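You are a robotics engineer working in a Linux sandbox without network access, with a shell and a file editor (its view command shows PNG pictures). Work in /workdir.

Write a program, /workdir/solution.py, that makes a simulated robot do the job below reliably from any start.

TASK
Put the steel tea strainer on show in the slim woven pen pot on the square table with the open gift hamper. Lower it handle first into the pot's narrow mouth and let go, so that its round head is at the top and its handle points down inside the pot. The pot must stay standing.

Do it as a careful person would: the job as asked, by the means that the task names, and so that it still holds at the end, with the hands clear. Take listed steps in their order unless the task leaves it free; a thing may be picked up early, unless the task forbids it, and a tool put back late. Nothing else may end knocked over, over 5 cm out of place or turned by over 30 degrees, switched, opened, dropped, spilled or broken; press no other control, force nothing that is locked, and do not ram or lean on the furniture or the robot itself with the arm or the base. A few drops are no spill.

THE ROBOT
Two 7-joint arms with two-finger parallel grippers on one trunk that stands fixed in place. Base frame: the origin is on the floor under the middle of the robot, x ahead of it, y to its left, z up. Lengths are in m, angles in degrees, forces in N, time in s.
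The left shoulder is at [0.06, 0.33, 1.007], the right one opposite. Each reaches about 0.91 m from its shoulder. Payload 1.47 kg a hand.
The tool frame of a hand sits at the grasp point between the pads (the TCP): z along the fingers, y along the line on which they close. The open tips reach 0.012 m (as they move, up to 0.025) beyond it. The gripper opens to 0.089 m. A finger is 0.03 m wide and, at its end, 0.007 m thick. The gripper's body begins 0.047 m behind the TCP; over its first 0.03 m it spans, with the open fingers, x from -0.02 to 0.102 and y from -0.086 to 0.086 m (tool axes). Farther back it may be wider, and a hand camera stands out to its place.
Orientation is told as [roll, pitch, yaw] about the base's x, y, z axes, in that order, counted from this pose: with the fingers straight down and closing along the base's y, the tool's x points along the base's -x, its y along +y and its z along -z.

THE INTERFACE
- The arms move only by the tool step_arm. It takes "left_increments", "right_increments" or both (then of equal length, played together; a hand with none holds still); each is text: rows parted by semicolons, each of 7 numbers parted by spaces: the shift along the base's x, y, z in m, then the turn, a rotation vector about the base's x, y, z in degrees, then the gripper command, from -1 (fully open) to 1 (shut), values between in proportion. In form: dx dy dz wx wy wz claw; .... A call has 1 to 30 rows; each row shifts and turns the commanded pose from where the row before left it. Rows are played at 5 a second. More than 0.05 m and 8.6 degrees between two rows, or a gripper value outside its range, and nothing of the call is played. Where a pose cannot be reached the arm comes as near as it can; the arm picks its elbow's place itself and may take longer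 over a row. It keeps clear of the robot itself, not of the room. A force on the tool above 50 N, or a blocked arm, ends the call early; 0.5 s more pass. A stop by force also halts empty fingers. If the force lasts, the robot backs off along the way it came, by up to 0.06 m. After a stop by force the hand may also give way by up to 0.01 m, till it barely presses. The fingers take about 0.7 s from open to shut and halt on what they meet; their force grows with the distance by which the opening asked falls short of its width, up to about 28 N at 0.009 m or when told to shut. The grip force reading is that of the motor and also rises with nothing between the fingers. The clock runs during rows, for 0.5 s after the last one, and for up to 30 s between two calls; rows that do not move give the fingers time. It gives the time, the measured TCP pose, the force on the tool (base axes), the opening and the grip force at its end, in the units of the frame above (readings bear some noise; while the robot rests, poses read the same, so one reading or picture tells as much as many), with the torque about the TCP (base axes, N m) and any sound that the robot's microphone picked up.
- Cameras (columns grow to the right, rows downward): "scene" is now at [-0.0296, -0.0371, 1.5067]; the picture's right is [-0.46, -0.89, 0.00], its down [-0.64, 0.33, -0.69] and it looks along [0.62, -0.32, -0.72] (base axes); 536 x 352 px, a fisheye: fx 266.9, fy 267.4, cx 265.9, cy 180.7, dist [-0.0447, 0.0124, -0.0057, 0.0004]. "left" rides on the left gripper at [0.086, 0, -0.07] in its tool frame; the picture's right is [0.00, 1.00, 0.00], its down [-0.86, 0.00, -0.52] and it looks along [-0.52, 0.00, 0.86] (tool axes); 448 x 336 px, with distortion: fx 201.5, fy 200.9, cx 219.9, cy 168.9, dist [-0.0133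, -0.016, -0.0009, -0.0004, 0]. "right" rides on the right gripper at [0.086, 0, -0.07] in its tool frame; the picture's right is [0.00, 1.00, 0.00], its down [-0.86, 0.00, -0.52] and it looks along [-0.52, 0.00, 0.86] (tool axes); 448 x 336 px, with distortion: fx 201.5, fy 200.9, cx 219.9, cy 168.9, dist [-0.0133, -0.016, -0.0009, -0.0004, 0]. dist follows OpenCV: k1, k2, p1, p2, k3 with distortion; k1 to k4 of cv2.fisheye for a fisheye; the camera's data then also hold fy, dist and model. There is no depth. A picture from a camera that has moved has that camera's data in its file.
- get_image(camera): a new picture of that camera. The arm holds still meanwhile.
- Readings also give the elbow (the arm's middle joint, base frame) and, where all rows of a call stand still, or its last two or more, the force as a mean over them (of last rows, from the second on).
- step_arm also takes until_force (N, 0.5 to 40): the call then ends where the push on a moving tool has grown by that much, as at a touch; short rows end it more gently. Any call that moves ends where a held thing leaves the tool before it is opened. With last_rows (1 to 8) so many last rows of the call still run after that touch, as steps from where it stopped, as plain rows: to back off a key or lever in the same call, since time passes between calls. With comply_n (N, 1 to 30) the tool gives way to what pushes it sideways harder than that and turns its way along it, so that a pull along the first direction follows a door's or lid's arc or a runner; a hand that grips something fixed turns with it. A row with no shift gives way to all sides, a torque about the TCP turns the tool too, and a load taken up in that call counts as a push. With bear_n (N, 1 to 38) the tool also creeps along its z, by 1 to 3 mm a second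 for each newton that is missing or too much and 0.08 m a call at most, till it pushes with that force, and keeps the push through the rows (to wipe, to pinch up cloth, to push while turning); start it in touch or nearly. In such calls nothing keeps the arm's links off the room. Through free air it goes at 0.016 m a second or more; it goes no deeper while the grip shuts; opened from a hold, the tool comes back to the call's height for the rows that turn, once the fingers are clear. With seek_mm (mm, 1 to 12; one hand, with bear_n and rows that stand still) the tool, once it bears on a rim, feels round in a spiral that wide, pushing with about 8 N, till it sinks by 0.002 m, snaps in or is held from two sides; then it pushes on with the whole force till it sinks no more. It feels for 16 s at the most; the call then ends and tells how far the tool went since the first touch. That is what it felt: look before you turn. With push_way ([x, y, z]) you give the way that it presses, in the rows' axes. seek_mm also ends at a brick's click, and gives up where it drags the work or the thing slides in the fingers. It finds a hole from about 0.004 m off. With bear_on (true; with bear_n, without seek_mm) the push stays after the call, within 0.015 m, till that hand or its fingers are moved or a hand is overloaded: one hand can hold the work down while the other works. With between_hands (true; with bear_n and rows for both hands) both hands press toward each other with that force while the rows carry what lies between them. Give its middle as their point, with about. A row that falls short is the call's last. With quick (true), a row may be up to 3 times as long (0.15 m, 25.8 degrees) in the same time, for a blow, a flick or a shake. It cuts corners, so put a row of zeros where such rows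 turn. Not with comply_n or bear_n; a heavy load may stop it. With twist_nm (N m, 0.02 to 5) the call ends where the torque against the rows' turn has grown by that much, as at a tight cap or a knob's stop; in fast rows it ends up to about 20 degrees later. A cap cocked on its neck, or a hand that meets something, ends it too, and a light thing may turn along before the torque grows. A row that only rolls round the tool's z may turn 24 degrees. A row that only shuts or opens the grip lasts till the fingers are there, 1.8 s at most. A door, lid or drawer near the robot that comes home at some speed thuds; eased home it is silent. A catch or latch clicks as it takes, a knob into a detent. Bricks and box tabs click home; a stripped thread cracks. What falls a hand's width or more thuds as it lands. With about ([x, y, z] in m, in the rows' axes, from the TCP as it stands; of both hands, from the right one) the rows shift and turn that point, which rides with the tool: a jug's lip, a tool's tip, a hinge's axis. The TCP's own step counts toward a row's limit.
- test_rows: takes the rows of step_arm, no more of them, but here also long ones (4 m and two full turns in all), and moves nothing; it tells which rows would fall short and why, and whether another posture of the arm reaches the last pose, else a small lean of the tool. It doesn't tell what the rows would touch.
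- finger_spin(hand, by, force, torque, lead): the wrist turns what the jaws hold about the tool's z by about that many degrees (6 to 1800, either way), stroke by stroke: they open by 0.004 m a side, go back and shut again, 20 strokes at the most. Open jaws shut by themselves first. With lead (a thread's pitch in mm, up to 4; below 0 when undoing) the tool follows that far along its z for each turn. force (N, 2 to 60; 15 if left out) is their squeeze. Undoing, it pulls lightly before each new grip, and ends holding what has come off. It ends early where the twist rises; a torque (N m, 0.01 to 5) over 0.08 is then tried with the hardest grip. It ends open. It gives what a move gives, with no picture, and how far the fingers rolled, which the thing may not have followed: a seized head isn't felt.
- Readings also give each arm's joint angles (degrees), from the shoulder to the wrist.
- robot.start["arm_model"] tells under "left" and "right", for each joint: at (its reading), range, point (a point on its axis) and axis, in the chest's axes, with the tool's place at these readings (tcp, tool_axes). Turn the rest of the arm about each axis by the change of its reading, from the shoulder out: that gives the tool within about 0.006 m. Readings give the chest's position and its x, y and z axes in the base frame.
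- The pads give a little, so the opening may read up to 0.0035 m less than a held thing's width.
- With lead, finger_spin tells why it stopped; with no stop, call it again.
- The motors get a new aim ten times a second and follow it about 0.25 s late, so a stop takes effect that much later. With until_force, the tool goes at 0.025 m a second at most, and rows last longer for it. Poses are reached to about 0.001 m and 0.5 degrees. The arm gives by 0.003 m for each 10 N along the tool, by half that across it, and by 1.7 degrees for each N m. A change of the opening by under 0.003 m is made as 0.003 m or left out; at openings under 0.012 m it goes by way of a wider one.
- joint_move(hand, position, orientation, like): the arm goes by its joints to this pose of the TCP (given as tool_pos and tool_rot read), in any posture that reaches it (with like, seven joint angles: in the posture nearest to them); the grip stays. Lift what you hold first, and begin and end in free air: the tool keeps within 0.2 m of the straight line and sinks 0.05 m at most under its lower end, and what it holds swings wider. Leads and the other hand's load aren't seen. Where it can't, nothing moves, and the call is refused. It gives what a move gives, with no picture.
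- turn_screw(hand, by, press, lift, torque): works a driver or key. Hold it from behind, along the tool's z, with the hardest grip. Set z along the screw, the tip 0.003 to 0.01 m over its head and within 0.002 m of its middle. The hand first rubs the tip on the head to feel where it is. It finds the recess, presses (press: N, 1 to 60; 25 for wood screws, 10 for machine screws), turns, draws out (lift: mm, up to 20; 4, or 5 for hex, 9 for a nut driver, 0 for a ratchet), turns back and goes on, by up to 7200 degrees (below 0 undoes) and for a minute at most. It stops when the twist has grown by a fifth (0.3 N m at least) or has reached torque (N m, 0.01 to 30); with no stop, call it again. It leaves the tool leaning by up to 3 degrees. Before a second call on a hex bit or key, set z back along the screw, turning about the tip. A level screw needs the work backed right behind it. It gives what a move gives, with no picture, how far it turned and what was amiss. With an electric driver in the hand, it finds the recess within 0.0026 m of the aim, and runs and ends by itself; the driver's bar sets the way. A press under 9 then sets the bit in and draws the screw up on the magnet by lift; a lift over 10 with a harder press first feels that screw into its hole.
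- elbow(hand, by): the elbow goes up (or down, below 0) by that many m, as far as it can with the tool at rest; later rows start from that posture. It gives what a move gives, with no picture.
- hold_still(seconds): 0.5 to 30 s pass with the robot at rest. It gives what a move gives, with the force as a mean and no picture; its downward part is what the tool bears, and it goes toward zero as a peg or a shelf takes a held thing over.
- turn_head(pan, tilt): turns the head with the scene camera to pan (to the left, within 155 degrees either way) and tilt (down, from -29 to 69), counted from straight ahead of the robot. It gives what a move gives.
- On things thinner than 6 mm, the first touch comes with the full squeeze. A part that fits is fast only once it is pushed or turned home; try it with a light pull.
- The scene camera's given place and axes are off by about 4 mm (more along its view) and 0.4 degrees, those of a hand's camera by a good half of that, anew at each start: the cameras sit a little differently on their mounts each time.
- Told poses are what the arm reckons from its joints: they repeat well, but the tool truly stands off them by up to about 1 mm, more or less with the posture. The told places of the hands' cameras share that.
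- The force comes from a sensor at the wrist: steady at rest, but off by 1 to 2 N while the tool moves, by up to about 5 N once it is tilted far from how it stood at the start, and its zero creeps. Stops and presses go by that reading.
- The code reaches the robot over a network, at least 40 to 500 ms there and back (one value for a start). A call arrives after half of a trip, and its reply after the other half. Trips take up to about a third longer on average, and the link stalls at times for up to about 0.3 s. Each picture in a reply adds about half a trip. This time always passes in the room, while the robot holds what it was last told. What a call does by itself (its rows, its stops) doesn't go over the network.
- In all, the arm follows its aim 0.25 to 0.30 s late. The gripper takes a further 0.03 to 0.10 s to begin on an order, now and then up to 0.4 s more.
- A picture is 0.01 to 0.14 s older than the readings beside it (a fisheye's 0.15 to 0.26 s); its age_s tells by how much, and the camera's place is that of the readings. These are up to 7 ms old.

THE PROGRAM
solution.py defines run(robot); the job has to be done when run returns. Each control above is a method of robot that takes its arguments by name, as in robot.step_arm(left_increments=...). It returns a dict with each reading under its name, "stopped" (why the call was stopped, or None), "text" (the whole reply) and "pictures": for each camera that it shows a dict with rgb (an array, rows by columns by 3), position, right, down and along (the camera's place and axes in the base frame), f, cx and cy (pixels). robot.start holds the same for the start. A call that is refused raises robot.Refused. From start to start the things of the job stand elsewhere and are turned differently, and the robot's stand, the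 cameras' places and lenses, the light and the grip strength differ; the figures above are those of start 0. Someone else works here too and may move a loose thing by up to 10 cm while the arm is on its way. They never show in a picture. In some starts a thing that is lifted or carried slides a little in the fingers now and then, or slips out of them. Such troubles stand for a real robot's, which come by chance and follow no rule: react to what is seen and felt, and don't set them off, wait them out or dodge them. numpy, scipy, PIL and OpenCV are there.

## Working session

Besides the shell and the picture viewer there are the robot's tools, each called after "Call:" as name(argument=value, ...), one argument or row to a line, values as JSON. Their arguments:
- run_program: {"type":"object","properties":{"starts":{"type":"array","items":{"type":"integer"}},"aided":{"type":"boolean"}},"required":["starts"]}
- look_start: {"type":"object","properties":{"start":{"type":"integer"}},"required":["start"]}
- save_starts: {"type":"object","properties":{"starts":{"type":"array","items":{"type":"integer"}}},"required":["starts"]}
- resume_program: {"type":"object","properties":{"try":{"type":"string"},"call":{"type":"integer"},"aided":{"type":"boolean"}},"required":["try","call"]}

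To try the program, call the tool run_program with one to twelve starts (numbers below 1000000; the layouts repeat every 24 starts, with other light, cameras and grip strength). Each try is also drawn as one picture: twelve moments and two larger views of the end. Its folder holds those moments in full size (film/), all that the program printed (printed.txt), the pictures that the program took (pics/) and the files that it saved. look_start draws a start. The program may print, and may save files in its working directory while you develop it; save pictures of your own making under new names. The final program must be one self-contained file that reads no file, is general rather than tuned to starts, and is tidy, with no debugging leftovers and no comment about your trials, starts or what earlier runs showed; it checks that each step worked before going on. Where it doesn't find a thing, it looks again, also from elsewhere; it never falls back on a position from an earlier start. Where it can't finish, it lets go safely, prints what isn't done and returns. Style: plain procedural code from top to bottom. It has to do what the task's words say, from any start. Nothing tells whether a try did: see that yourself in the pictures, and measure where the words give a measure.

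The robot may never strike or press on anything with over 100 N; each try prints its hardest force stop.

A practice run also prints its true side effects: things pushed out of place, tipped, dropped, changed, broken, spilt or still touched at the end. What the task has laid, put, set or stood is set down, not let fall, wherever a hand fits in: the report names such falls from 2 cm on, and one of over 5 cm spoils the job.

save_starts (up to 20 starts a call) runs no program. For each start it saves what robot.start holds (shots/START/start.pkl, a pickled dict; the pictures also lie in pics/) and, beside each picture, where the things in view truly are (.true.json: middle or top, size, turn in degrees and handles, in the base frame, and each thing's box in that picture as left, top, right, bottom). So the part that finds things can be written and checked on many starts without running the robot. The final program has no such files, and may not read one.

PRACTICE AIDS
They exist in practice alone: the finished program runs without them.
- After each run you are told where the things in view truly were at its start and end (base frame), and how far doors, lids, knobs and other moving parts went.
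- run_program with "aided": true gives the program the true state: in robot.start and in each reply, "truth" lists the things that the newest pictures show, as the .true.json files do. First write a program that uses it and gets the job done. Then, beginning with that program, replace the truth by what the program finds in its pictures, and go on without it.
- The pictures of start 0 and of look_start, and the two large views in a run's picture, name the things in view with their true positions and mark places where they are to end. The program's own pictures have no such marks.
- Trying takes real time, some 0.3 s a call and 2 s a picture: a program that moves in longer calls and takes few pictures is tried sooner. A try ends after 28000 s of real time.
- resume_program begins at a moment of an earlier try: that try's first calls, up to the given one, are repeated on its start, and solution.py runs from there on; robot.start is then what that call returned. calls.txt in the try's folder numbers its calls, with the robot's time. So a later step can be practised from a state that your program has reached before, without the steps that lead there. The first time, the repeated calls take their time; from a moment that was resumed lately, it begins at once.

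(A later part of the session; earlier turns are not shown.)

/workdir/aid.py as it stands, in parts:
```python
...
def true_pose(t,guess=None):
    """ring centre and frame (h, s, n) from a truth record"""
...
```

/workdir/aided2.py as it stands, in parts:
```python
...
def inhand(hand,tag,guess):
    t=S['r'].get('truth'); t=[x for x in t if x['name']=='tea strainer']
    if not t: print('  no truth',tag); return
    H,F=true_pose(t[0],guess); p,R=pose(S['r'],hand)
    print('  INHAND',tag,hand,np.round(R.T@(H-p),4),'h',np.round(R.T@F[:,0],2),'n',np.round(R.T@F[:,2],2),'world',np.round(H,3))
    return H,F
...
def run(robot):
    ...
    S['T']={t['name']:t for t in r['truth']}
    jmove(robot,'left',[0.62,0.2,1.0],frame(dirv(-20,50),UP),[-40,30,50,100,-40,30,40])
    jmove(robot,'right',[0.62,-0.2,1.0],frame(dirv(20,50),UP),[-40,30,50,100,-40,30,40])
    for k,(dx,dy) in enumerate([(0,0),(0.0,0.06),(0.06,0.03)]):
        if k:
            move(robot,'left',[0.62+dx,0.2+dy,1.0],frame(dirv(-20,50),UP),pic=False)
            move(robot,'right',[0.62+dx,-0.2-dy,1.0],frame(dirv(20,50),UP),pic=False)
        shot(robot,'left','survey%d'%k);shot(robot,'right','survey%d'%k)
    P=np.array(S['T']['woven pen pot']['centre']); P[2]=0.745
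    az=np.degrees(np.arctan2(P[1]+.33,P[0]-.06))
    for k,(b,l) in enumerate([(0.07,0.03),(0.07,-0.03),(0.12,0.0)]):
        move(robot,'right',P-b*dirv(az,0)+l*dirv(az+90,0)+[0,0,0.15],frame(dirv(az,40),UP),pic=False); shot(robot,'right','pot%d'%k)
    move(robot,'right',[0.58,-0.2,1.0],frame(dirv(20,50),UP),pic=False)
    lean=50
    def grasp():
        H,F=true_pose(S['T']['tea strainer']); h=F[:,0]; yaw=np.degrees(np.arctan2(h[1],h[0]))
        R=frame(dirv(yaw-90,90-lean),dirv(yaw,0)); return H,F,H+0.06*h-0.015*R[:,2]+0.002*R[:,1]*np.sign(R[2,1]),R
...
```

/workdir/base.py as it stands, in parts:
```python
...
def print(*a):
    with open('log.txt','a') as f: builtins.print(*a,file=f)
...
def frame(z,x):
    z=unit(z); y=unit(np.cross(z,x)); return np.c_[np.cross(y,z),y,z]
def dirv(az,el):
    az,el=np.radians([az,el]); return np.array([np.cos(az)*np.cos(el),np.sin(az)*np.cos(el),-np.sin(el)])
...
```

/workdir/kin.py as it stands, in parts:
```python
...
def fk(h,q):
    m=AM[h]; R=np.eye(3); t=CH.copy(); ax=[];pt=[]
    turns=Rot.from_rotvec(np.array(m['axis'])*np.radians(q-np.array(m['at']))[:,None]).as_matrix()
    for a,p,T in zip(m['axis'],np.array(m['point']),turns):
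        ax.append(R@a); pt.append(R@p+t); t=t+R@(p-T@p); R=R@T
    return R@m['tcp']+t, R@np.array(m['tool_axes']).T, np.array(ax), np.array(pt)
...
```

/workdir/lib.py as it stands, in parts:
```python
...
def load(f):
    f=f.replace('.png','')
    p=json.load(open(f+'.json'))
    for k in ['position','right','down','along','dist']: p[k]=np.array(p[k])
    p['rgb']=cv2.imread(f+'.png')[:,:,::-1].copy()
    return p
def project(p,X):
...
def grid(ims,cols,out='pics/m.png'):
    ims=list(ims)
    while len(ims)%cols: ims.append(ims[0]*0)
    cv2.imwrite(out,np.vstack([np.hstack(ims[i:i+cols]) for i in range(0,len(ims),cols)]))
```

```bash
cd /workdir && cat > ctl.py <<'E'
import re,glob,ast
from kin import *
R0=np.diag([-1.,1,-1])
def E(*a): return Rot.from_euler('xyz',a,degrees=True).as_matrix()@R0
def segs():
    out=[]
    for f in sorted(glob.glob('runs/00[789]*/log.txt')):
        last={}
        for l in open(f):
            m=re.match(r'(jm )?(left|right) \S+ (\[.*?\]) (\[.*?\]) (\[.*?\])',l)
            if not m: continue
            q=np.array(ast.literal_eval(m[5])); h=m[2]
            e=re.search(r'err (\S+) (\S+)',l)
            if not m[1] and h in last and e and float(e[1])<0.003: out.append((h,last[h],q,f))
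            last[h]=q
    return out
def sim(h,q0,p1,R1,W=np.ones(7),k=0,pref=None,n=None):
    p0,Ra,_,_=fk(h,q0); q=q0.copy(); w=Rot.from_matrix(R1@Ra.T).as_rotvec()
    n=int(max(2,2*np.ceil(np.linalg.norm(p1-p0)/0.03),2*np.ceil(np.degrees(np.linalg.norm(w))/7)))
    for i in range(1,n+1):
        p=p0+(p1-p0)*i/n; R=Rot.from_rotvec(w*i/n).as_matrix()@Ra
        for it in range(2):
            pp,RR,ax,pt=fk(h,q)
            e=np.r_[p-pp,0.3*Rot.from_matrix(R@RR.T).as_rotvec()]
            J=np.vstack([np.cross(ax,pp-pt).T,0.3*ax.T])
            Ji=(W[:,None]*J.T)@np.linalg.inv((J*W)@J.T+1e-5*np.eye(6))
            q=q+np.degrees(Ji@e)
            if k and it==0: q+=k*(np.eye(7)-Ji@J)@(pref-q)
    return q
if __name__=='__main__':
    np.set_printoptions(precision=1,suppress=True,linewidth=150)
    S=segs(); print(len(S))
    errs=[]
    for h,q0,q1,f in S[::5]:
        p1,R1,_,_=fk(h,q1); q=sim(h,q0,p1,R1); errs.append(np.abs(q-q1).max())
        if len(errs)<40: print(h,q0,q1,q-q1)
    print(np.percentile(errs,[25,50,75,90,100]))
E
python ctl.py
```

```text
427
left [-37.4   3.8  50.3 124.    2.8  23.8 -10.1] [ 53.7  49.6 -34.5 109.9 -36.3 -25.1  55. ] [-0.9 -0.5  1.5  0.4  2.   0.4 -2.8]
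left [  6.7  63.6  13.5  92.2 -42.9 -23.3  99.7] [  1.2  54.   20.1  98.1 -45.5 -17.3 100.9] [ 0.3 -0.  -0.6 -0.3 -1.4 -0.1  1.6]
left [-10.2  66.8  42.7 112.8 -16.  -44.8 142. ] [-20.6  58.2  44.7 130.2 -18.9 -50.  143. ] [ 0.5 -0.4 -0.6 -0.1 -0.3 -0.2  0.8]
left [  9.   44.4  23.6 128.5 -22.7 -70.2  78.5] [ 33.2  50.4  -4.  123.  -19.9 -79.4   5.1] [-0. -0.  0.  0. -0.  0. -0.]
left [-43.    4.2  55.9 124.1   1.8  23.8  -9.6] [ 17.4  53.6  -2.   91.3 -38.4 -11.9  32.8] [-0.   0.1 -0.2 -0.3 -1.4  0.   1.4]
left [  1.1  94.   40.6  47.7 -14.9   3.6  48.4] [ -1.5  82.5  36.7  60.  -13.3   2.   53.2] [-0.1  0.1  0.1 -0.1 -0.8  0.   0.6]
right [-14.2  49.4  43.7 100.6  -1.5  -8.4 -40.5] [  3.2  57.6  30.   84.3   3.5  -9.4 -36.3] [ 0.  -0.   0.  -0.   0.3  0.  -0.3]
left [-38.5  74.5  79.5 110.5  22.3 -22.5  88.1] [-34.5  75.6  63.8 116.8 -35.4 -36.3  45.9] [-0.8  1.4  1.5  0.5  1.6  0.8 -3. ]
right [ -1.9  63.1  16.3  86.6  -7.1 -23.8 -12.3] [ -8.3  41.7  18.5 114.4  -8.3 -29.8  -9.7] [-0.1  0.   0.2  0.   0.2  0.  -0.2]
left [-66.6  75.9  55.1 123.7  18.1  -8.4 -19.1] [-69.   66.   59.4 129.   21.2  -6.1 -14.5] [ 0.  -0.   0.  -0.   0.3  0.  -0.3]
right [ 30.2  45.   31.  100.9  25.5 -21.9 -45. ] [ 38.6  57.4  23.6  81.3  25.7 -14.8 -44.7] [-0.   0.   0.2 -0.1  0.6 -0.  -0.7]
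left [-120.4   46.6   98.8  150.8   60.4   21.5   51.2] [-124.1   93.2   64.2  166.7  -48.5    6.3   22.4] [  2.   -9.4  21.1   2.1  77.7  -2.6 -55.1]
right [ 13.7  55.2  30.4 112.8  12.7 -42.  -33. ] [  5.5  35.   36.4 136.4  14.  -44.7 -27.1] [-0.6  0.3  0.7 -0.   0.4 -0.1 -0.7]
left [-12.7  88.2  45.2  61.8 -11.4   4.   35.8] [ -5.4  95.4  46.3  45.4 -10.4  10.4  34.2] [-0.1  0.   0.1  0.  -0.3 -0.   0.2]
right [-28.2  67.8  50.8 113.8 -35.8 -41.8 -31.6] [ 11.   48.8  23.3  90.4  11.  -11.8 -31.7] [-0.   0.   0.2 -0.   0.7 -0.  -0.8]
left [-45.5  91.9  78.7 106.4  21.  -17.2  69.1] [-46.4  75.5  81.3 109.5  30.8 -15.5  75.7] [-0.  -0.  -0.1  0.  -0.3  0.   0.3]
right [ 31.7  66.1 -21.4  68.8  27.5  -6.8  -0.2] [ 29.7  74.3 -19.2  63.4  27.1 -10.2   1. ] [ 0.   0.   0.  -0.   0.2  0.  -0.2]
left [ -0.5  86.   37.3  63.  -20.3  -2.8  56.4] [  5.1  94.8  41.   46.4 -19.5   3.9  52.4] [-0.1  0.1  0.1 -0.  -0.4  0.   0.3]
right [-62.2  83.8  69.2 132.5 -26.3 -26.5 -66.5] [-35.   56.4  60.1 106.7  -5.7  -1.6 -54.3] [ 0.1 -0.1  0.   0.   1.  -0.  -0.8]
left [-29.1  84.1  70.7 108.8   5.8 -32.3  95.8] [-30.3  67.2  74.3 111.9  19.2 -28.7  98.8] [ 0.  -0.2 -0.2  0.  -0.4  0.1  0.5]
right [ -8.8  58.2  24.7  85.6   7.7 -17.  -31.7] [ -9.8  67.6  26.8  81.    3.6 -20.5 -32.3] [-0.1  0.   0.2 -0.   0.4 -0.  -0.5]
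left [-26.7  85.6  48.5  68.6  -3.5  10.7  18.7] [-21.3  90.6  48.4  58.5  -3.2  13.5  18.3] [-0.   0.   0.1  0.  -0.2  0.   0.1]
right [ -5.1  58.9  36.5 112.4 -24.1 -53.3 -22.4] [ -9.8  75.9  64.4  71.7 -43.2  17.8 -29.1] [-0.1  0.2  0.3 -0.1 -0.5  0.1  0.3]
left [-61.1  88.1  79.4 115.3  38.6 -11.3  52.6] [-62.5  71.4  84.1 117.7  46.6  -8.   61.3] [-0.   0.  -0.   0.  -0.1 -0.   0.1]
right [ 11.1  74.5  14.7  49.5 -47.5   0.7  30.2] [ 21.9  83.   -8.4  39.1 -43.1   2.7  54.4] [-0.1  0.   0.3 -0.1 -0.6  0.1  0.3]
right [-89.8  24.9  95.8 130.2 -40.2  16.8  13.1] [-60.2  25.5  71.4 116.5 -39.6  18.7  14.4] [-0.1  0.2  0.2 -0.  -0.4  0.1  0.3]
left [-60.4  25.4  71.4 116.8 -39.5  18.2  14.4] [ -17.1   35.2   41.5  120.2 -139.6   18.1  120.7] [ 7.1 -2.7 -7.1 -1.2 -3.5 -2.9  7.3]
left [ -45.8   99.4   62.9   99.  -139.3   19.1  132.1] [ -47.9   92.    66.   106.  -132.6   21.8  131.7] [ 0.3 -0.6 -0.3 -0.1 -0.1 -0.5  0.7]
right [-21.3  56.5  92.5  73.3 -67.8 104.8  15. ] [ 13.7  65.1  74.6  22.3 -77.1 107.5  -5.8] [-2.2 -0.1  2.7  3.3 -1.4  0.1  1.5]
right [-89.3  24.8  95.4 130.1 -40.5  16.7  13.5] [-60.4  26.   71.8 116.3 -39.8  19.1  14.1] [-0.1  0.2  0.2 -0.1 -0.5  0.1  0.3]
left [-60.3  25.7  71.6 116.5 -39.8  19.   14.8] [ -2.2  48.9   5.7  95.7 -65.8 -14.7  44.8] [ 0.2  0.1 -0.4 -0.4 -1.4 -0.1  1.5]
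left [-26.6  92.7  53.2  67.4 -29.6   7.7  38.2] [-28.9  83.2  51.7  75.5 -28.    7.6  43. ] [-0.2  0.2  0.2 -0.1 -1.   0.1  0.7]
right [ -0.9  59.3  41.8  85.1 -21.3  -4.1 -21.2] [ 18.9  67.3  23.4  65.5 -13.   -4.9 -12.4] [-0.  0.  0. -0. -0.  0.  0.]
right [ 17.2  30.4   2.9 112.5  -0.3 -20.2  -0.6] [ 18.4  47.4   2.1  86.4   0.  -11.   -0.9] [-0. -0. -0.  0. -0. -0.  0.]
right [  5.2  67.9  19.3  77.8  -9.8 -19.  -13.6] [ -2.3  45.6  21.2 108.1 -10.6 -26.5 -10.9] [-0.1  0.   0.1  0.   0.1  0.  -0.2]
right [-60.4  25.6  71.6 116.5 -39.4  18.8  14.3] [ -0.5  36.6  15.4  94.6 -99.1   2.9  89.2] [ 2.7 -0.3 -3.5 -0.2  0.6 -1.5  0.9]
left [  -4.3   48.5   22.6   91.5 -119.3    2.5   97.8] [  -3.7   68.4    9.7   62.7 -124.6  -27.6   86.6] [-0.4  0.2  1.  -0.3 -1.8  0.3  1.1]
right [ 31.2 118.8  38.9  24.8 -18.1 -79.4  -2.5] [ 20.5  95.3  33.4  63.9 -12.2 -92.4  -8.4] [ 1.3 -0.8 -2.7 -0.1  2.7 -0.3  1.9]
left [-79.9  17.9  91.8 128.9 -36.6  14.3  18.4] [-89.7  24.3  95.8 130.1 -39.3  16.7  12.4] [ 0.   0.1 -0.  -0.  -0.1  0.   0.1]
[ 0.3  0.7  1.6  3.6 77.7]
```

```bash
cd /workdir && cat > t.py <<'E'
from ctl import *
np.set_printoptions(precision=1,suppress=True,linewidth=150)
UP=np.array([0,0,1.])
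like=np.array([-40,30,50,100,-40,30,40.])
p,R=np.array([0.62,0.2,1.0]),frame(dirv(-20,50),UP)
q=sim('left',like,p,R); print(q,np.linalg.norm(q-like))
q,e=ik('left',p,R,like); print(q,e,np.linalg.norm(q-like))
print(np.linalg.norm(np.array([-80.0, 18.0, 92.1, 128.8, -37.1, 14.6, 18.6])-like))
# self-motion manifold
q=np.array([-80.0, 18.0, 92.1, 128.8, -37.1, 14.6, 18.6]); prev=None
for i in range(200):
    pp,RR,ax,pt=fk('left',q); J=np.vstack([np.cross(ax,pp-pt).T,0.3*ax.T]); n=np.linalg.svd(J)[2][-1]
    if prev is None: n*=np.sign(n[0])
    else: n*=np.sign(n@prev)
    prev=n; q=sim('left',q+3*n,p,R)
    if i%8==0: print(q,round(np.linalg.norm(q-like)),np.round(fk('left',q)[3][3],2).tolist())
E
python t.py; grep -h '^jm' runs/00[5-8]*/log.txt | cut -c1-150 | head -20; grep -n 'jmove' aided1.py
```

```text
[-80.6  16.1  92.5 129.3 -32.5  13.6  15.3] 73.81443990765781
[-78.2  25.3  91.8 127.  -51.9  19.6  28.9] 4.827904104706256e-16 65.80561674542406
71.05898957908141
[-79.7  18.9  91.9 128.6 -39.3  15.2  20.3] 70 [0.13, 0.41, 1.28]
[-77.7  28.3  92.1 126.4 -56.5  21.8  31.9] 66 [0.14, 0.45, 1.27]
[-75.6  40.9  95.  124.6 -71.3  32.5  39.8] 71 [0.16, 0.5, 1.23]
[-72.9  55.6  99.5 123.6 -83.   45.8  43.4] 83 [0.18, 0.54, 1.18]
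[-69.1  70.9 104.8 123.5 -92.6  60.2  44. ] 99 [0.2, 0.57, 1.12]
[ -64.3   86.   110.8  123.9 -101.3   74.7   42.4] 117 [0.23, 0.57, 1.05]
[ -58.   100.4  117.8  124.7 -110.1   88.6   39.2] 137 [0.25, 0.55, 0.98]
[ -50.   113.3  126.1  125.8 -119.5  101.2   34.3] 158 [0.27, 0.52, 0.92]
[ -39.8  124.   136.   127.2 -129.6  111.9   28. ] 178 [0.29, 0.47, 0.87]
[ -27.7  132.   147.1  128.5 -140.4  120.1   20.5] 198 [0.29, 0.42, 0.84]
[ -14.4  137.1  159.2  129.7 -151.5  125.8   12.4] 218 [0.29, 0.37, 0.83]
[  -0.3  139.8  171.6  130.5 -163.   129.4    3.8] 236 [0.29, 0.32, 0.82]
[  13.9  140.2  183.9  131.  -174.8  131.1   -5.1] 254 [0.28, 0.28, 0.82]
[  27.8  138.6  195.8  130.9 -187.   131.   -14.4] 271 [0.27, 0.23, 0.82]
[  41.2  134.9  207.1  130.4 -199.6  128.8  -23.9] 287 [0.26, 0.19, 0.83]
[  53.6  128.7  217.6  129.3 -212.3  124.2  -33.4] 302 [0.24, 0.14, 0.86]
[  64.6  120.   227.3  127.9 -224.5  116.8  -42.1] 316 [0.21, 0.1, 0.89]
[  73.9  108.7  235.8  126.5 -235.8  106.7  -49.6] 327 [0.18, 0.07, 0.94]
[  81.6   95.5  243.1  125.2 -245.8   94.4  -55.4] 336 [0.15, 0.05, 1.0]
[  87.7   81.   249.5  124.2 -255.    80.7  -59.4] 343 [0.12, 0.05, 1.07]
[  92.6   65.8  255.   123.6 -263.7   66.3  -61.8] 351 [0.1, 0.07, 1.14]
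[  96.6   50.3  259.8  123.5 -272.9   51.7  -62.2] 359 [0.09, 0.11, 1.2]
[ 100.    35.2  264.1  124.1 -283.6   37.7  -60. ] 368 [0.08, 0.16, 1.25]
[ 102.9   21.4  267.   125.5 -297.    25.7  -53.9] 378 [0.09, 0.22, 1.28]
[ 106.7   10.8  266.4  127.7 -313.3   17.5  -43.7] 389 [0.1, 0.27, 1.3]
jm left 3.5 [0.6203, 0.2001, 0.9802] [0.1, 30.1, 160.1] [-37.4, 3.8, 50.3, 124.0, 2.8, 23.8, -10.1] None
jm right 7.2 [0.62, -0.2, 0.9802] [0.1, 29.9, -160.0] [-44.7, 4.5, 57.7, 124.0, 0.4, 23.9, -8.4] None
jm left 3.7 [0.6197, 0.1997, 0.9801] [0.1, 30.0, 159.9] [-43.0, 4.2, 55.9, 124.1, 1.8, 23.8, -9.6] None
jm right 7.2 [0.62, -0.2002, 0.9799] [0.2, 29.9, -159.9] [-44.3, 4.6, 57.3, 123.9, 0.1, 24.0, -8.3] None
jm left 4.3 [0.62, 0.1997, 0.9799] [-0.1, 29.9, 160.0] [-39.8, 4.1, 52.8, 123.9, 1.5, 24.0, -9.2] None
jm right 7.8 [0.6202, -0.2006, 0.9796] [-0.2, 29.9, -159.9] [-42.5, 4.5, 55.3, 123.9, 1.5, 24.0, -9.5] None
jm left 3.7 [0.6199, 0.1996, 0.9798] [0.0, 30.2, 160.0] [-36.4, 3.6, 49.3, 124.2, 3.0, 23.5, -10.3] None
jm right 7.3 [0.62, -0.1998, 0.9796] [0.0, 29.9, -160.0] [-42.0, 4.3, 54.9, 123.9, 1.2, 23.9, -9.1] None
jm left 3.8 [0.6198, 0.1999, 0.9799] [0.0, 30.1, 160.0] [-42.0, 4.2, 55.0, 124.1, 1.5, 23.7, -9.2] None
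jm right 7.4 [0.6199, -0.1997, 0.98] [-0.1, 29.9, -160.0] [-43.8, 4.4, 56.7, 123.9, 1.1, 24.1, -9.0] None
jm left 3.5 [0.6198, 0.1999, 0.9797] [0.1, 29.8, 160.3] [-42.3, 4.3, 55.2, 123.9, 0.9, 24.0, -8.5] None
jm right 7.1 [0.6195, -0.1995, 0.9803] [0.3, 30.0, -159.9] [-45.5, 4.5, 58.5, 124.1, -0.2, 23.8, -8.0] None
21:    jmove(robot,'left',[0.62,0.2,0.98],frame(dirv(-20,60),UP),[-20,30,30,110,-40,30,40])
22:    jmove(robot,'right',[0.62,-0.2,0.98],frame(dirv(20,60),UP),[-20,30,30,100,-40,30,40])
```

```bash
cd /workdir && cat > data.py <<'E'
import pickle,glob,numpy as np,cv2
from lib import *
from scipy.optimize import least_squares
OBJ=np.array([[-np.cos(np.radians(14)),0,-np.sin(np.radians(14))],[0,-1,0],[-np.sin(np.radians(14)),0,np.cos(np.radians(14))]]).T
exec(open('aid.py').read().split('OBJ=')[1].split('\n',1)[1])
def logs(pat='009_*'):
    for r in sorted(glob.glob('runs/'+pat)):
        L=pickle.load(open(r+'/log.pkl','rb'))
        T={}
        for e in L:
            for k in ['position','right','down','along','dist']: e['pic'][k]=np.array(e['pic'][k],float)
            T={**T,**{t['name']:t for t in e.get('truth',[])}}; e['T']=T
        yield r,L
def pick(L,tag,cam=None):
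    return [e for e in L if e['tag'].startswith(tag) and (cam is None or e['cam']==cam)]
def rect(p,O,A,B,xr,yr,res):
    x=np.arange(*xr,res); y=np.arange(*yr,res)
    X=O+x[None,:,None]*A+y[:,None,None]*B
    uv=project(p,X).astype(np.float32)
    return cv2.remap(np.ascontiguousarray(p['rgb'][:,:,::-1]),uv[...,0],uv[...,1],cv2.INTER_CUBIC)
E
cat > t.py <<'E'
from data import *
ims=[]
for r,L in list(logs())[:12:2]:
    for tag in ['hover0','hover1','pre0.08']:
        e=pick(L,tag)[-1]; H,F=true_pose(e['T']['tea strainer'])
        im=rect(e['pic'],H,F[:,0],-F[:,1],(-0.06,0.15),(-0.045,0.045),0.00036)
        im=(255*(im/255.)**0.7).astype(np.uint8)
        for x in np.arange(-0.05,0.15,0.01): cv2.line(im,(int((x+0.06)/0.00036),0),(int((x+0.06)/0.00036),10 if abs(x*20-round(x*20))<1e-6 else 4),(0,255,0),1)
        for y in np.arange(-0.04,0.05,0.01): cv2.line(im,(0,int((y+0.045)/0.00036)),(6,int((y+0.045)/0.00036)),(0,255,0),1)
        cv2.putText(im,r[5:]+tag,(10,240),0,0.45,(0,255,0),1); ims.append(im)
grid(ims,3)
E
python t.py
```

```text
(no output)
```

View /workdir/pics/m.png

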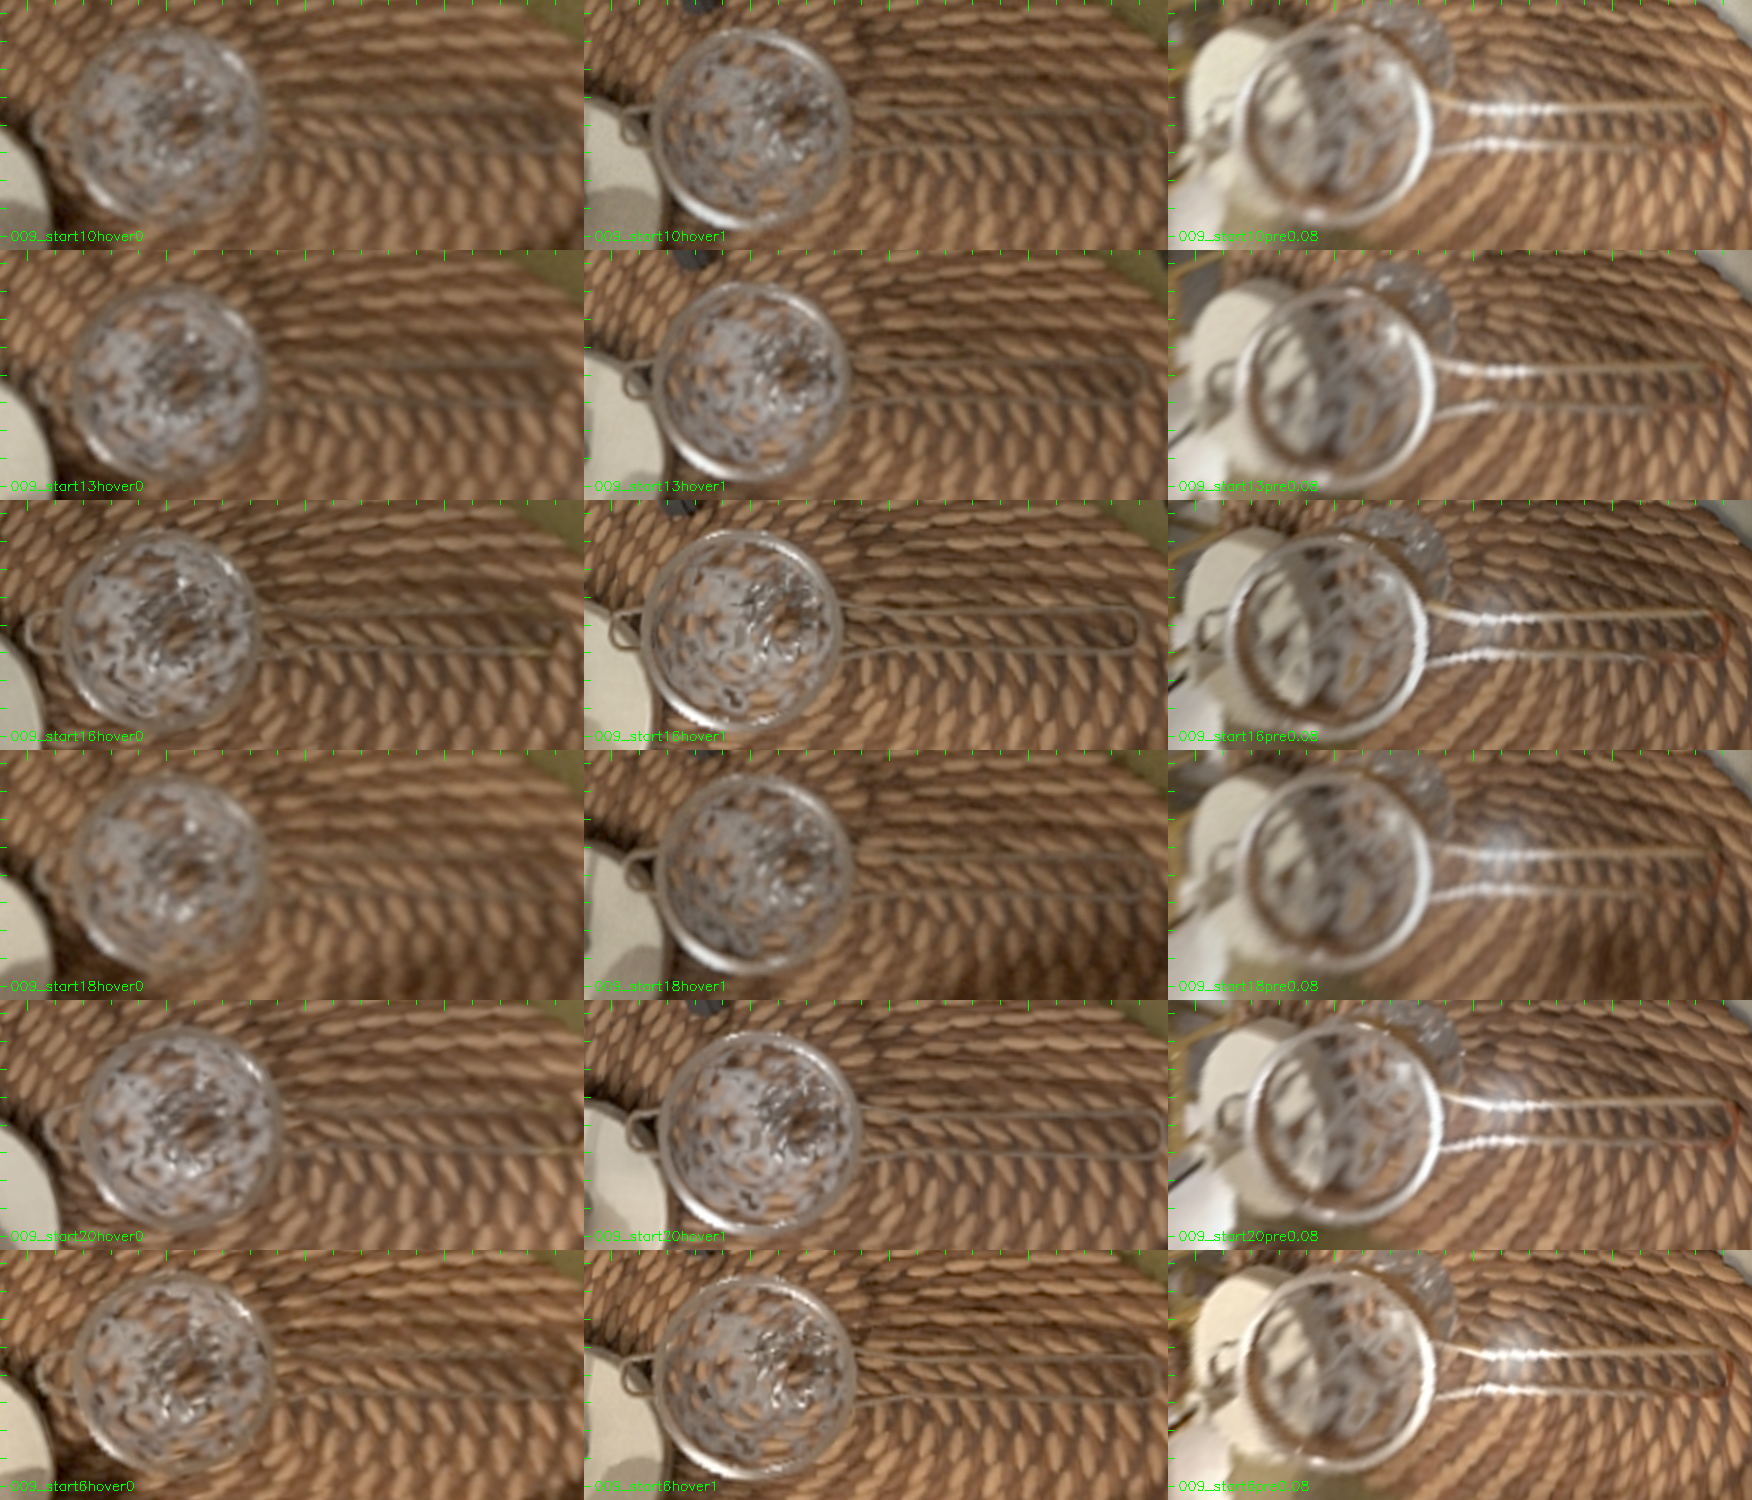

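```bash
cd /workdir && cat > t.py <<'E'
from data import *
ims=[]
for r,L in [x for x in logs() if x[0][-2:] in ('18','t6')]:
    for tag in ['survey0','hover1','pre0.08']:
        e=pick(L,tag,'left')[-1]; H,F=true_pose(e['T']['tea strainer'])
        im=rect(e['pic'],H,F[:,0],-F[:,1],(-0.06,0.15),(-0.045,0.045),0.00036).astype(np.float32)
        l=np.log(im+8)
        ims.append(im.astype(np.uint8))
        for g in (l[...,1]-l[...,2], l[...,0]-l[...,2]):
            lo,hi=np.percentile(g,[1,99]); ims.append(cv2.cvtColor(np.clip((g-lo)/(hi-lo)*255,0,255).astype(np.uint8),cv2.COLOR_GRAY2BGR)); cv2.putText(ims[-1],'%.2f %.2f'%(lo,hi),(10,240),0,0.45,(0,255,0),1)
grid(ims,3)
E
python t.py
```

```text
(no output)
```

View /workdir/pics/m.png

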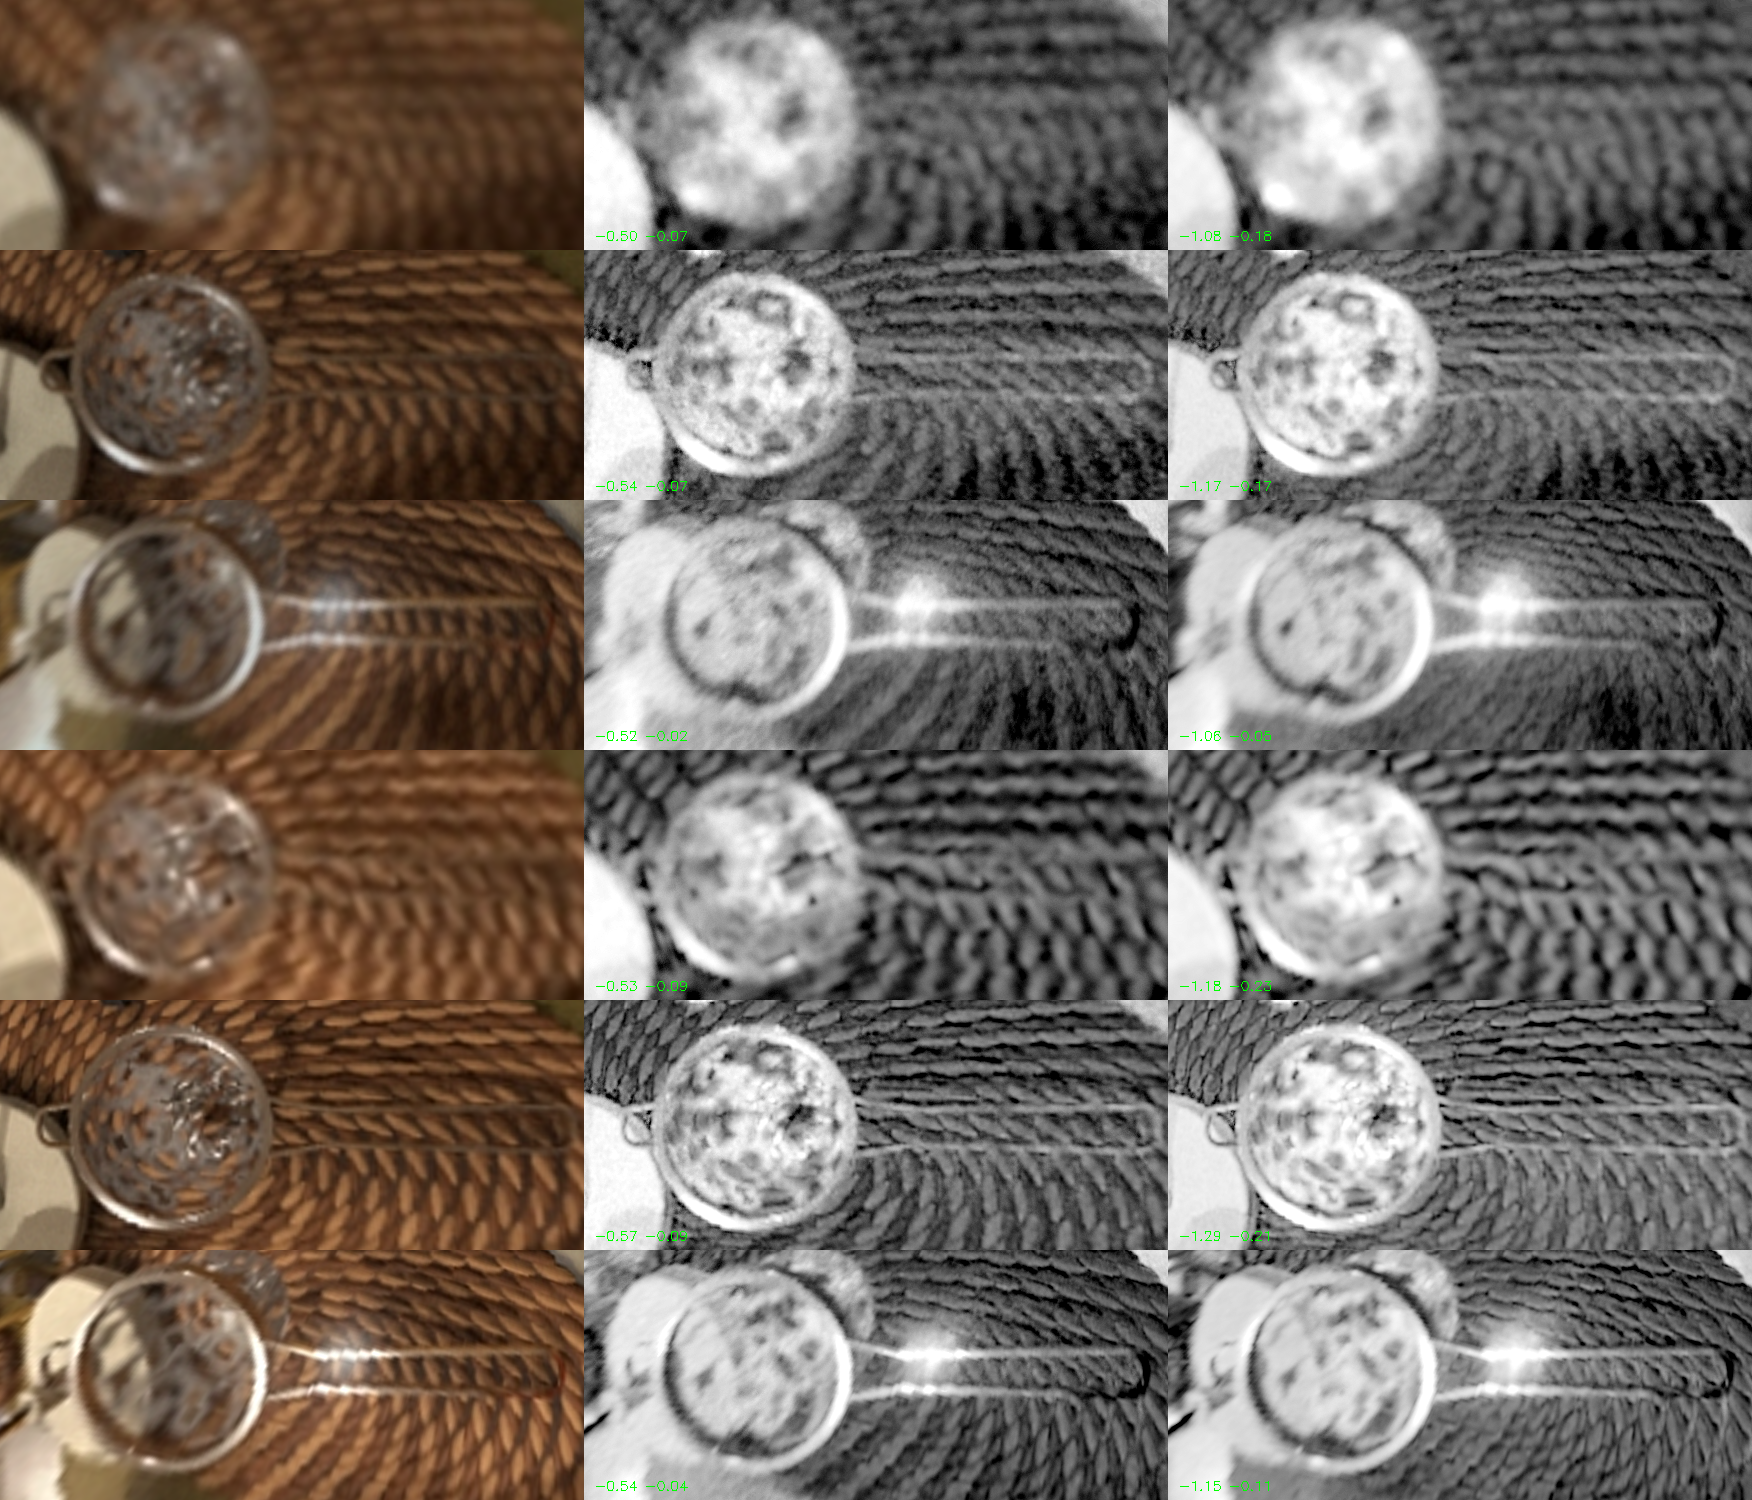

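```bash
cd /workdir && cat > t.py <<'E'
from data import *
ims=[]
X,Y,Z=np.eye(3)
for r,L in list(logs())[1:12:2]:
    for tag,cam in [('survey0','left'),('survey0','right'),('pot0','right'),('pot1','right'),('pot2','right'),('short','right'),('obs0.170','left')]:
        e=pick(L,tag,cam)[-1]; P=np.array(e['T']['woven pen pot']['centre']); P[2]=0.745
        im=rect(e['pic'],P,-Y,-X,(-0.06,0.06),(-0.06,0.06),0.0005)
        im=(255*(im/255.)**0.7).astype(np.uint8)
        for a in np.radians(np.arange(0,360,30)):
            for rr in (0.026,0.036): cv2.circle(im,(int(120+rr*2000*np.cos(a)),int(120+rr*2000*np.sin(a))),1,(0,255,0),-1)
        cv2.putText(im,r[14:]+tag,(10,230),0,0.45,(0,255,0),1); ims.append(im)
grid(ims,7)
E
python t.py
```

```text
(no output)
```

View /workdir/pics/m.png

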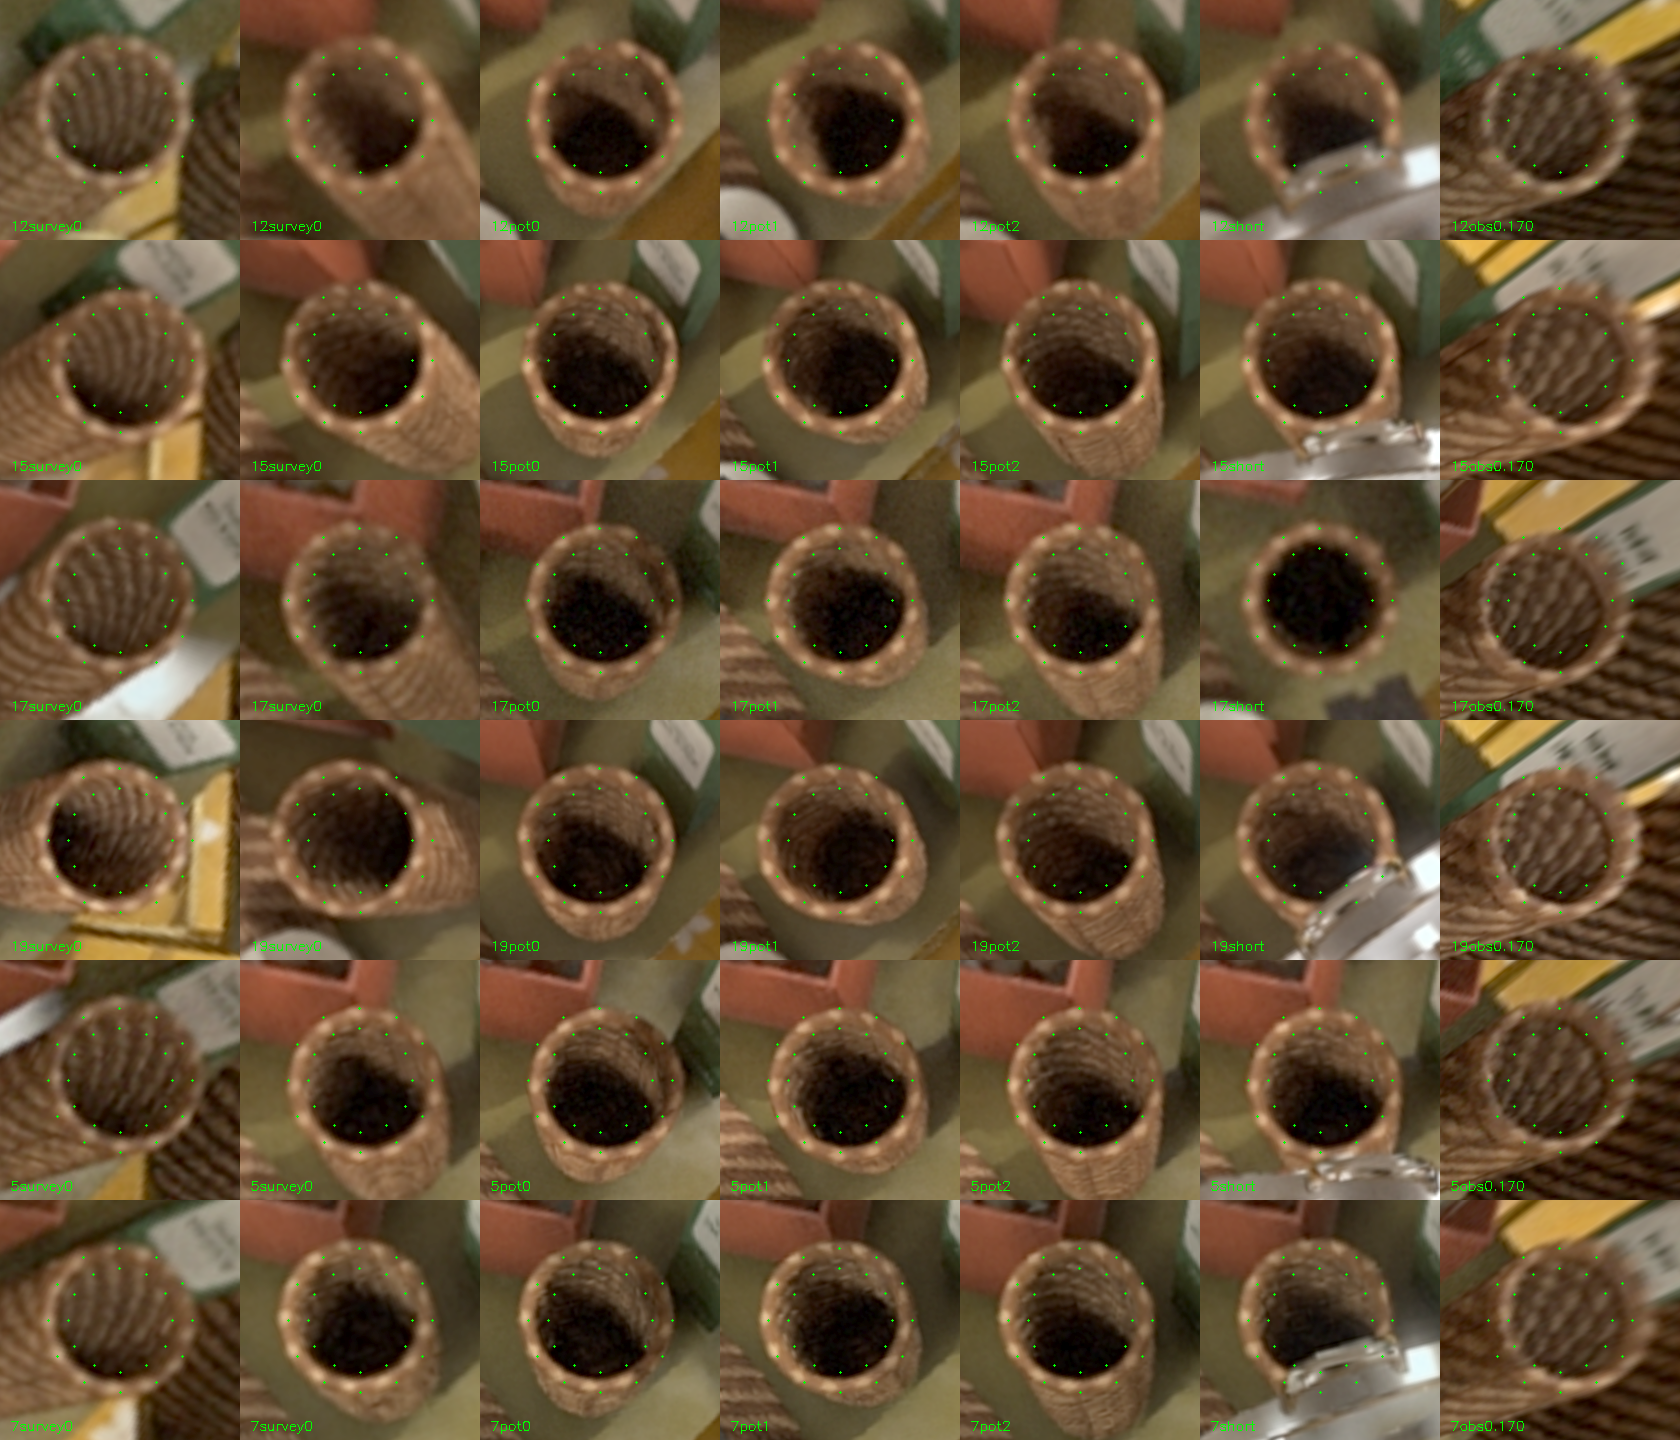

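```bash
cd /workdir && cat > t.py <<'E'
from data import *
np.set_printoptions(precision=2,suppress=True,linewidth=170)
a=np.radians(np.arange(0,360,15)); C=np.c_[np.cos(a),np.sin(a),0*a]
def col(p,X):
    uv=project(p,X).astype(np.float32); l=np.log(cv2.remap(p['rgb'],uv[None,:,0],uv[None,:,1],cv2.INTER_LINEAR)[0].astype(float)+8)
    return np.median(np.c_[l.mean(1),l[:,1]-l[:,0],l[:,2]-l[:,0]],axis=0)
for r,L in logs():
    for cam in ['left','right']:
        e=pick(L,'survey0',cam)[-1]; p=e['pic']; T=pick(L,'survey2','right')[0]['T']; H,F=true_pose(T['tea strainer']); P=np.array(T['woven pen pot']['centre']); P[2]=0.745
        D=np.array(T['incense holder']['centre']); D[2]=0.635
        l=np.log(p['rgb'].astype(float)+8); 
        print(r[14:].ljust(2),cam[0],'bowl',col(p,H+np.r_[C*0.01,C*0.025]),'mat',col(p,H+0.09*F[:,0]+C*0.025),'rim',col(p,P+C*0.034),'in',col(p,P+C*0.02),'dish',col(p,D+C*0.03),'all %.2f'%np.median(l.mean(2)))
E
python t.py
```

```text
10 l bowl [ 4.64 -0.17 -0.33] mat [ 4.25 -0.34 -0.73] rim [ 4.38 -0.36 -0.78] in [ 3.55 -0.46 -0.96] dish [ 5.16 -0.06 -0.21] all 4.34
10 r bowl [ 4.74 -0.14 -0.26] mat [ 4.35 -0.35 -0.74] rim [ 4.5  -0.4  -0.86] in [ 2.56 -0.43 -0.75] dish [ 5.26 -0.07 -0.22] all 4.33
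12 l bowl [ 4.49 -0.09 -0.22] mat [ 4.28 -0.26 -0.6 ] rim [ 4.28 -0.3  -0.71] in [ 3.72 -0.34 -0.76] dish [ 5.17 -0.01 -0.14] all 4.34
12 r bowl [ 4.48 -0.17 -0.31] mat [ 4.28 -0.37 -0.75] rim [ 4.37 -0.4  -0.83] in [ 3.61 -0.44 -0.86] dish [ 5.06 -0.09 -0.26] all 4.25
13 l bowl [ 4.44 -0.17 -0.31] mat [ 4.1  -0.35 -0.74] rim [ 4.23 -0.34 -0.72] in [ 3.53 -0.41 -0.84] dish [ 5.17 -0.05 -0.19] all 4.17
13 r bowl [ 4.4  -0.21 -0.35] mat [ 4.22 -0.4  -0.78] rim [ 4.24 -0.45 -0.9 ] in [ 3.32 -0.45 -0.84] dish [ 5.15 -0.12 -0.27] all 4.14
15 l bowl [ 4.58 -0.17 -0.32] mat [ 4.16 -0.37 -0.77] rim [ 4.08 -0.4  -0.84] in [ 3.74 -0.39 -0.86] dish [ 5.21 -0.07 -0.23] all 4.34
15 r bowl [ 4.57 -0.16 -0.3 ] mat [ 4.26 -0.35 -0.74] rim [ 4.46 -0.4  -0.82] in [ 3.18 -0.47 -0.9 ] dish [ 5.21 -0.07 -0.23] all 4.33
16 l bowl [ 4.6  -0.12 -0.23] mat [ 3.99 -0.33 -0.7 ] rim [ 4.02 -0.48 -1.  ] in [ 3.57 -0.48 -1.04] dish [ 5.15 -0.06 -0.21] all 4.17
16 r bowl [ 4.47 -0.11 -0.28] mat [ 4.13 -0.33 -0.74] rim [ 4.41 -0.38 -0.85] in [ 3.14 -0.41 -0.89] dish [ 5.13 -0.05 -0.24] all 4.23
17 l bowl [ 4.31 -0.14 -0.27] mat [ 4.03 -0.33 -0.71] rim [ 4.13 -0.35 -0.74] in [ 3.64 -0.38 -0.84] dish [ 5.07 -0.05 -0.2 ] all 4.11
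17 r bowl [ 4.39 -0.16 -0.29] mat [ 4.11 -0.34 -0.72] rim [ 4.33 -0.37 -0.77] in [ 3.32 -0.36 -0.79] dish [ 5.09 -0.05 -0.21] all 4.17
18 l bowl [ 4.66 -0.15 -0.29] mat [ 4.19 -0.35 -0.77] rim [ 4.35 -0.34 -0.75] in [ 3.67 -0.43 -0.93] dish [ 5.18 -0.07 -0.22] all 4.30
18 r bowl [ 4.47 -0.15 -0.29] mat [ 4.09 -0.36 -0.78] rim [ 4.26 -0.42 -0.89] in [ 2.68 -0.4  -0.8 ] dish [ 5.03 -0.07 -0.25] all 4.02
19 l bowl [ 4.74 -0.13 -0.23] mat [ 3.74 -0.38 -0.82] rim [ 4.48 -0.36 -0.8 ] in [ 3.66 -0.43 -0.85] dish [ 5.26 -0.05 -0.15] all 4.53
19 r bowl [ 4.65 -0.15 -0.26] mat [ 3.6  -0.39 -0.81] rim [ 4.36 -0.43 -0.87] in [ 2.92 -0.46 -0.84] dish [ 5.01 -0.08 -0.23] all 4.19
20 l bowl [ 4.68 -0.18 -0.31] mat [ 4.25 -0.35 -0.69] rim [ 4.45 -0.39 -0.77] in [ 3.67 -0.48 -0.98] dish [ 5.32 -0.08 -0.21] all 4.38
20 r bowl [ 4.54 -0.19 -0.37] mat [ 4.21 -0.38 -0.8 ] rim [ 4.32 -0.45 -0.98] in [ 2.59 -0.47 -0.86] dish [ 5.15 -0.11 -0.32] all 4.20
5  l bowl [ 4.52 -0.13 -0.26] mat [ 4.06 -0.33 -0.7 ] rim [ 4.03 -0.41 -0.89] in [ 3.34 -0.42 -0.9 ] dish [ 5.13 -0.04 -0.19] all 4.20
5  r bowl [ 4.6  -0.16 -0.31] mat [ 4.27 -0.34 -0.7 ] rim [ 4.37 -0.42 -0.86] in [ 3.54 -0.39 -0.8 ] dish [ 5.28 -0.06 -0.21] all 4.34
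6  l bowl [ 4.72 -0.22 -0.41] mat [ 4.29 -0.39 -0.8 ] rim [ 4.39 -0.4  -0.84] in [ 3.63 -0.46 -0.93] dish [ 5.31 -0.1  -0.27] all 4.37
6  r bowl [ 4.29 -0.12 -0.25] mat [ 3.96 -0.34 -0.74] rim [ 3.96 -0.37 -0.84] in [ 2.42 -0.32 -0.67] dish [ 4.97 -0.03 -0.18] all 3.93
7  l bowl [ 4.66 -0.16 -0.33] mat [ 4.25 -0.34 -0.75] rim [ 4.32 -0.34 -0.75] in [ 3.72 -0.37 -0.82] dish [ 5.23 -0.05 -0.21] all 4.34
7  r bowl [ 4.76 -0.11 -0.24] mat [ 4.46 -0.31 -0.72] rim [ 4.47 -0.35 -0.8 ] in [ 3.02 -0.31 -0.64] dish [ 5.29 -0.03 -0.18] all 4.35
```

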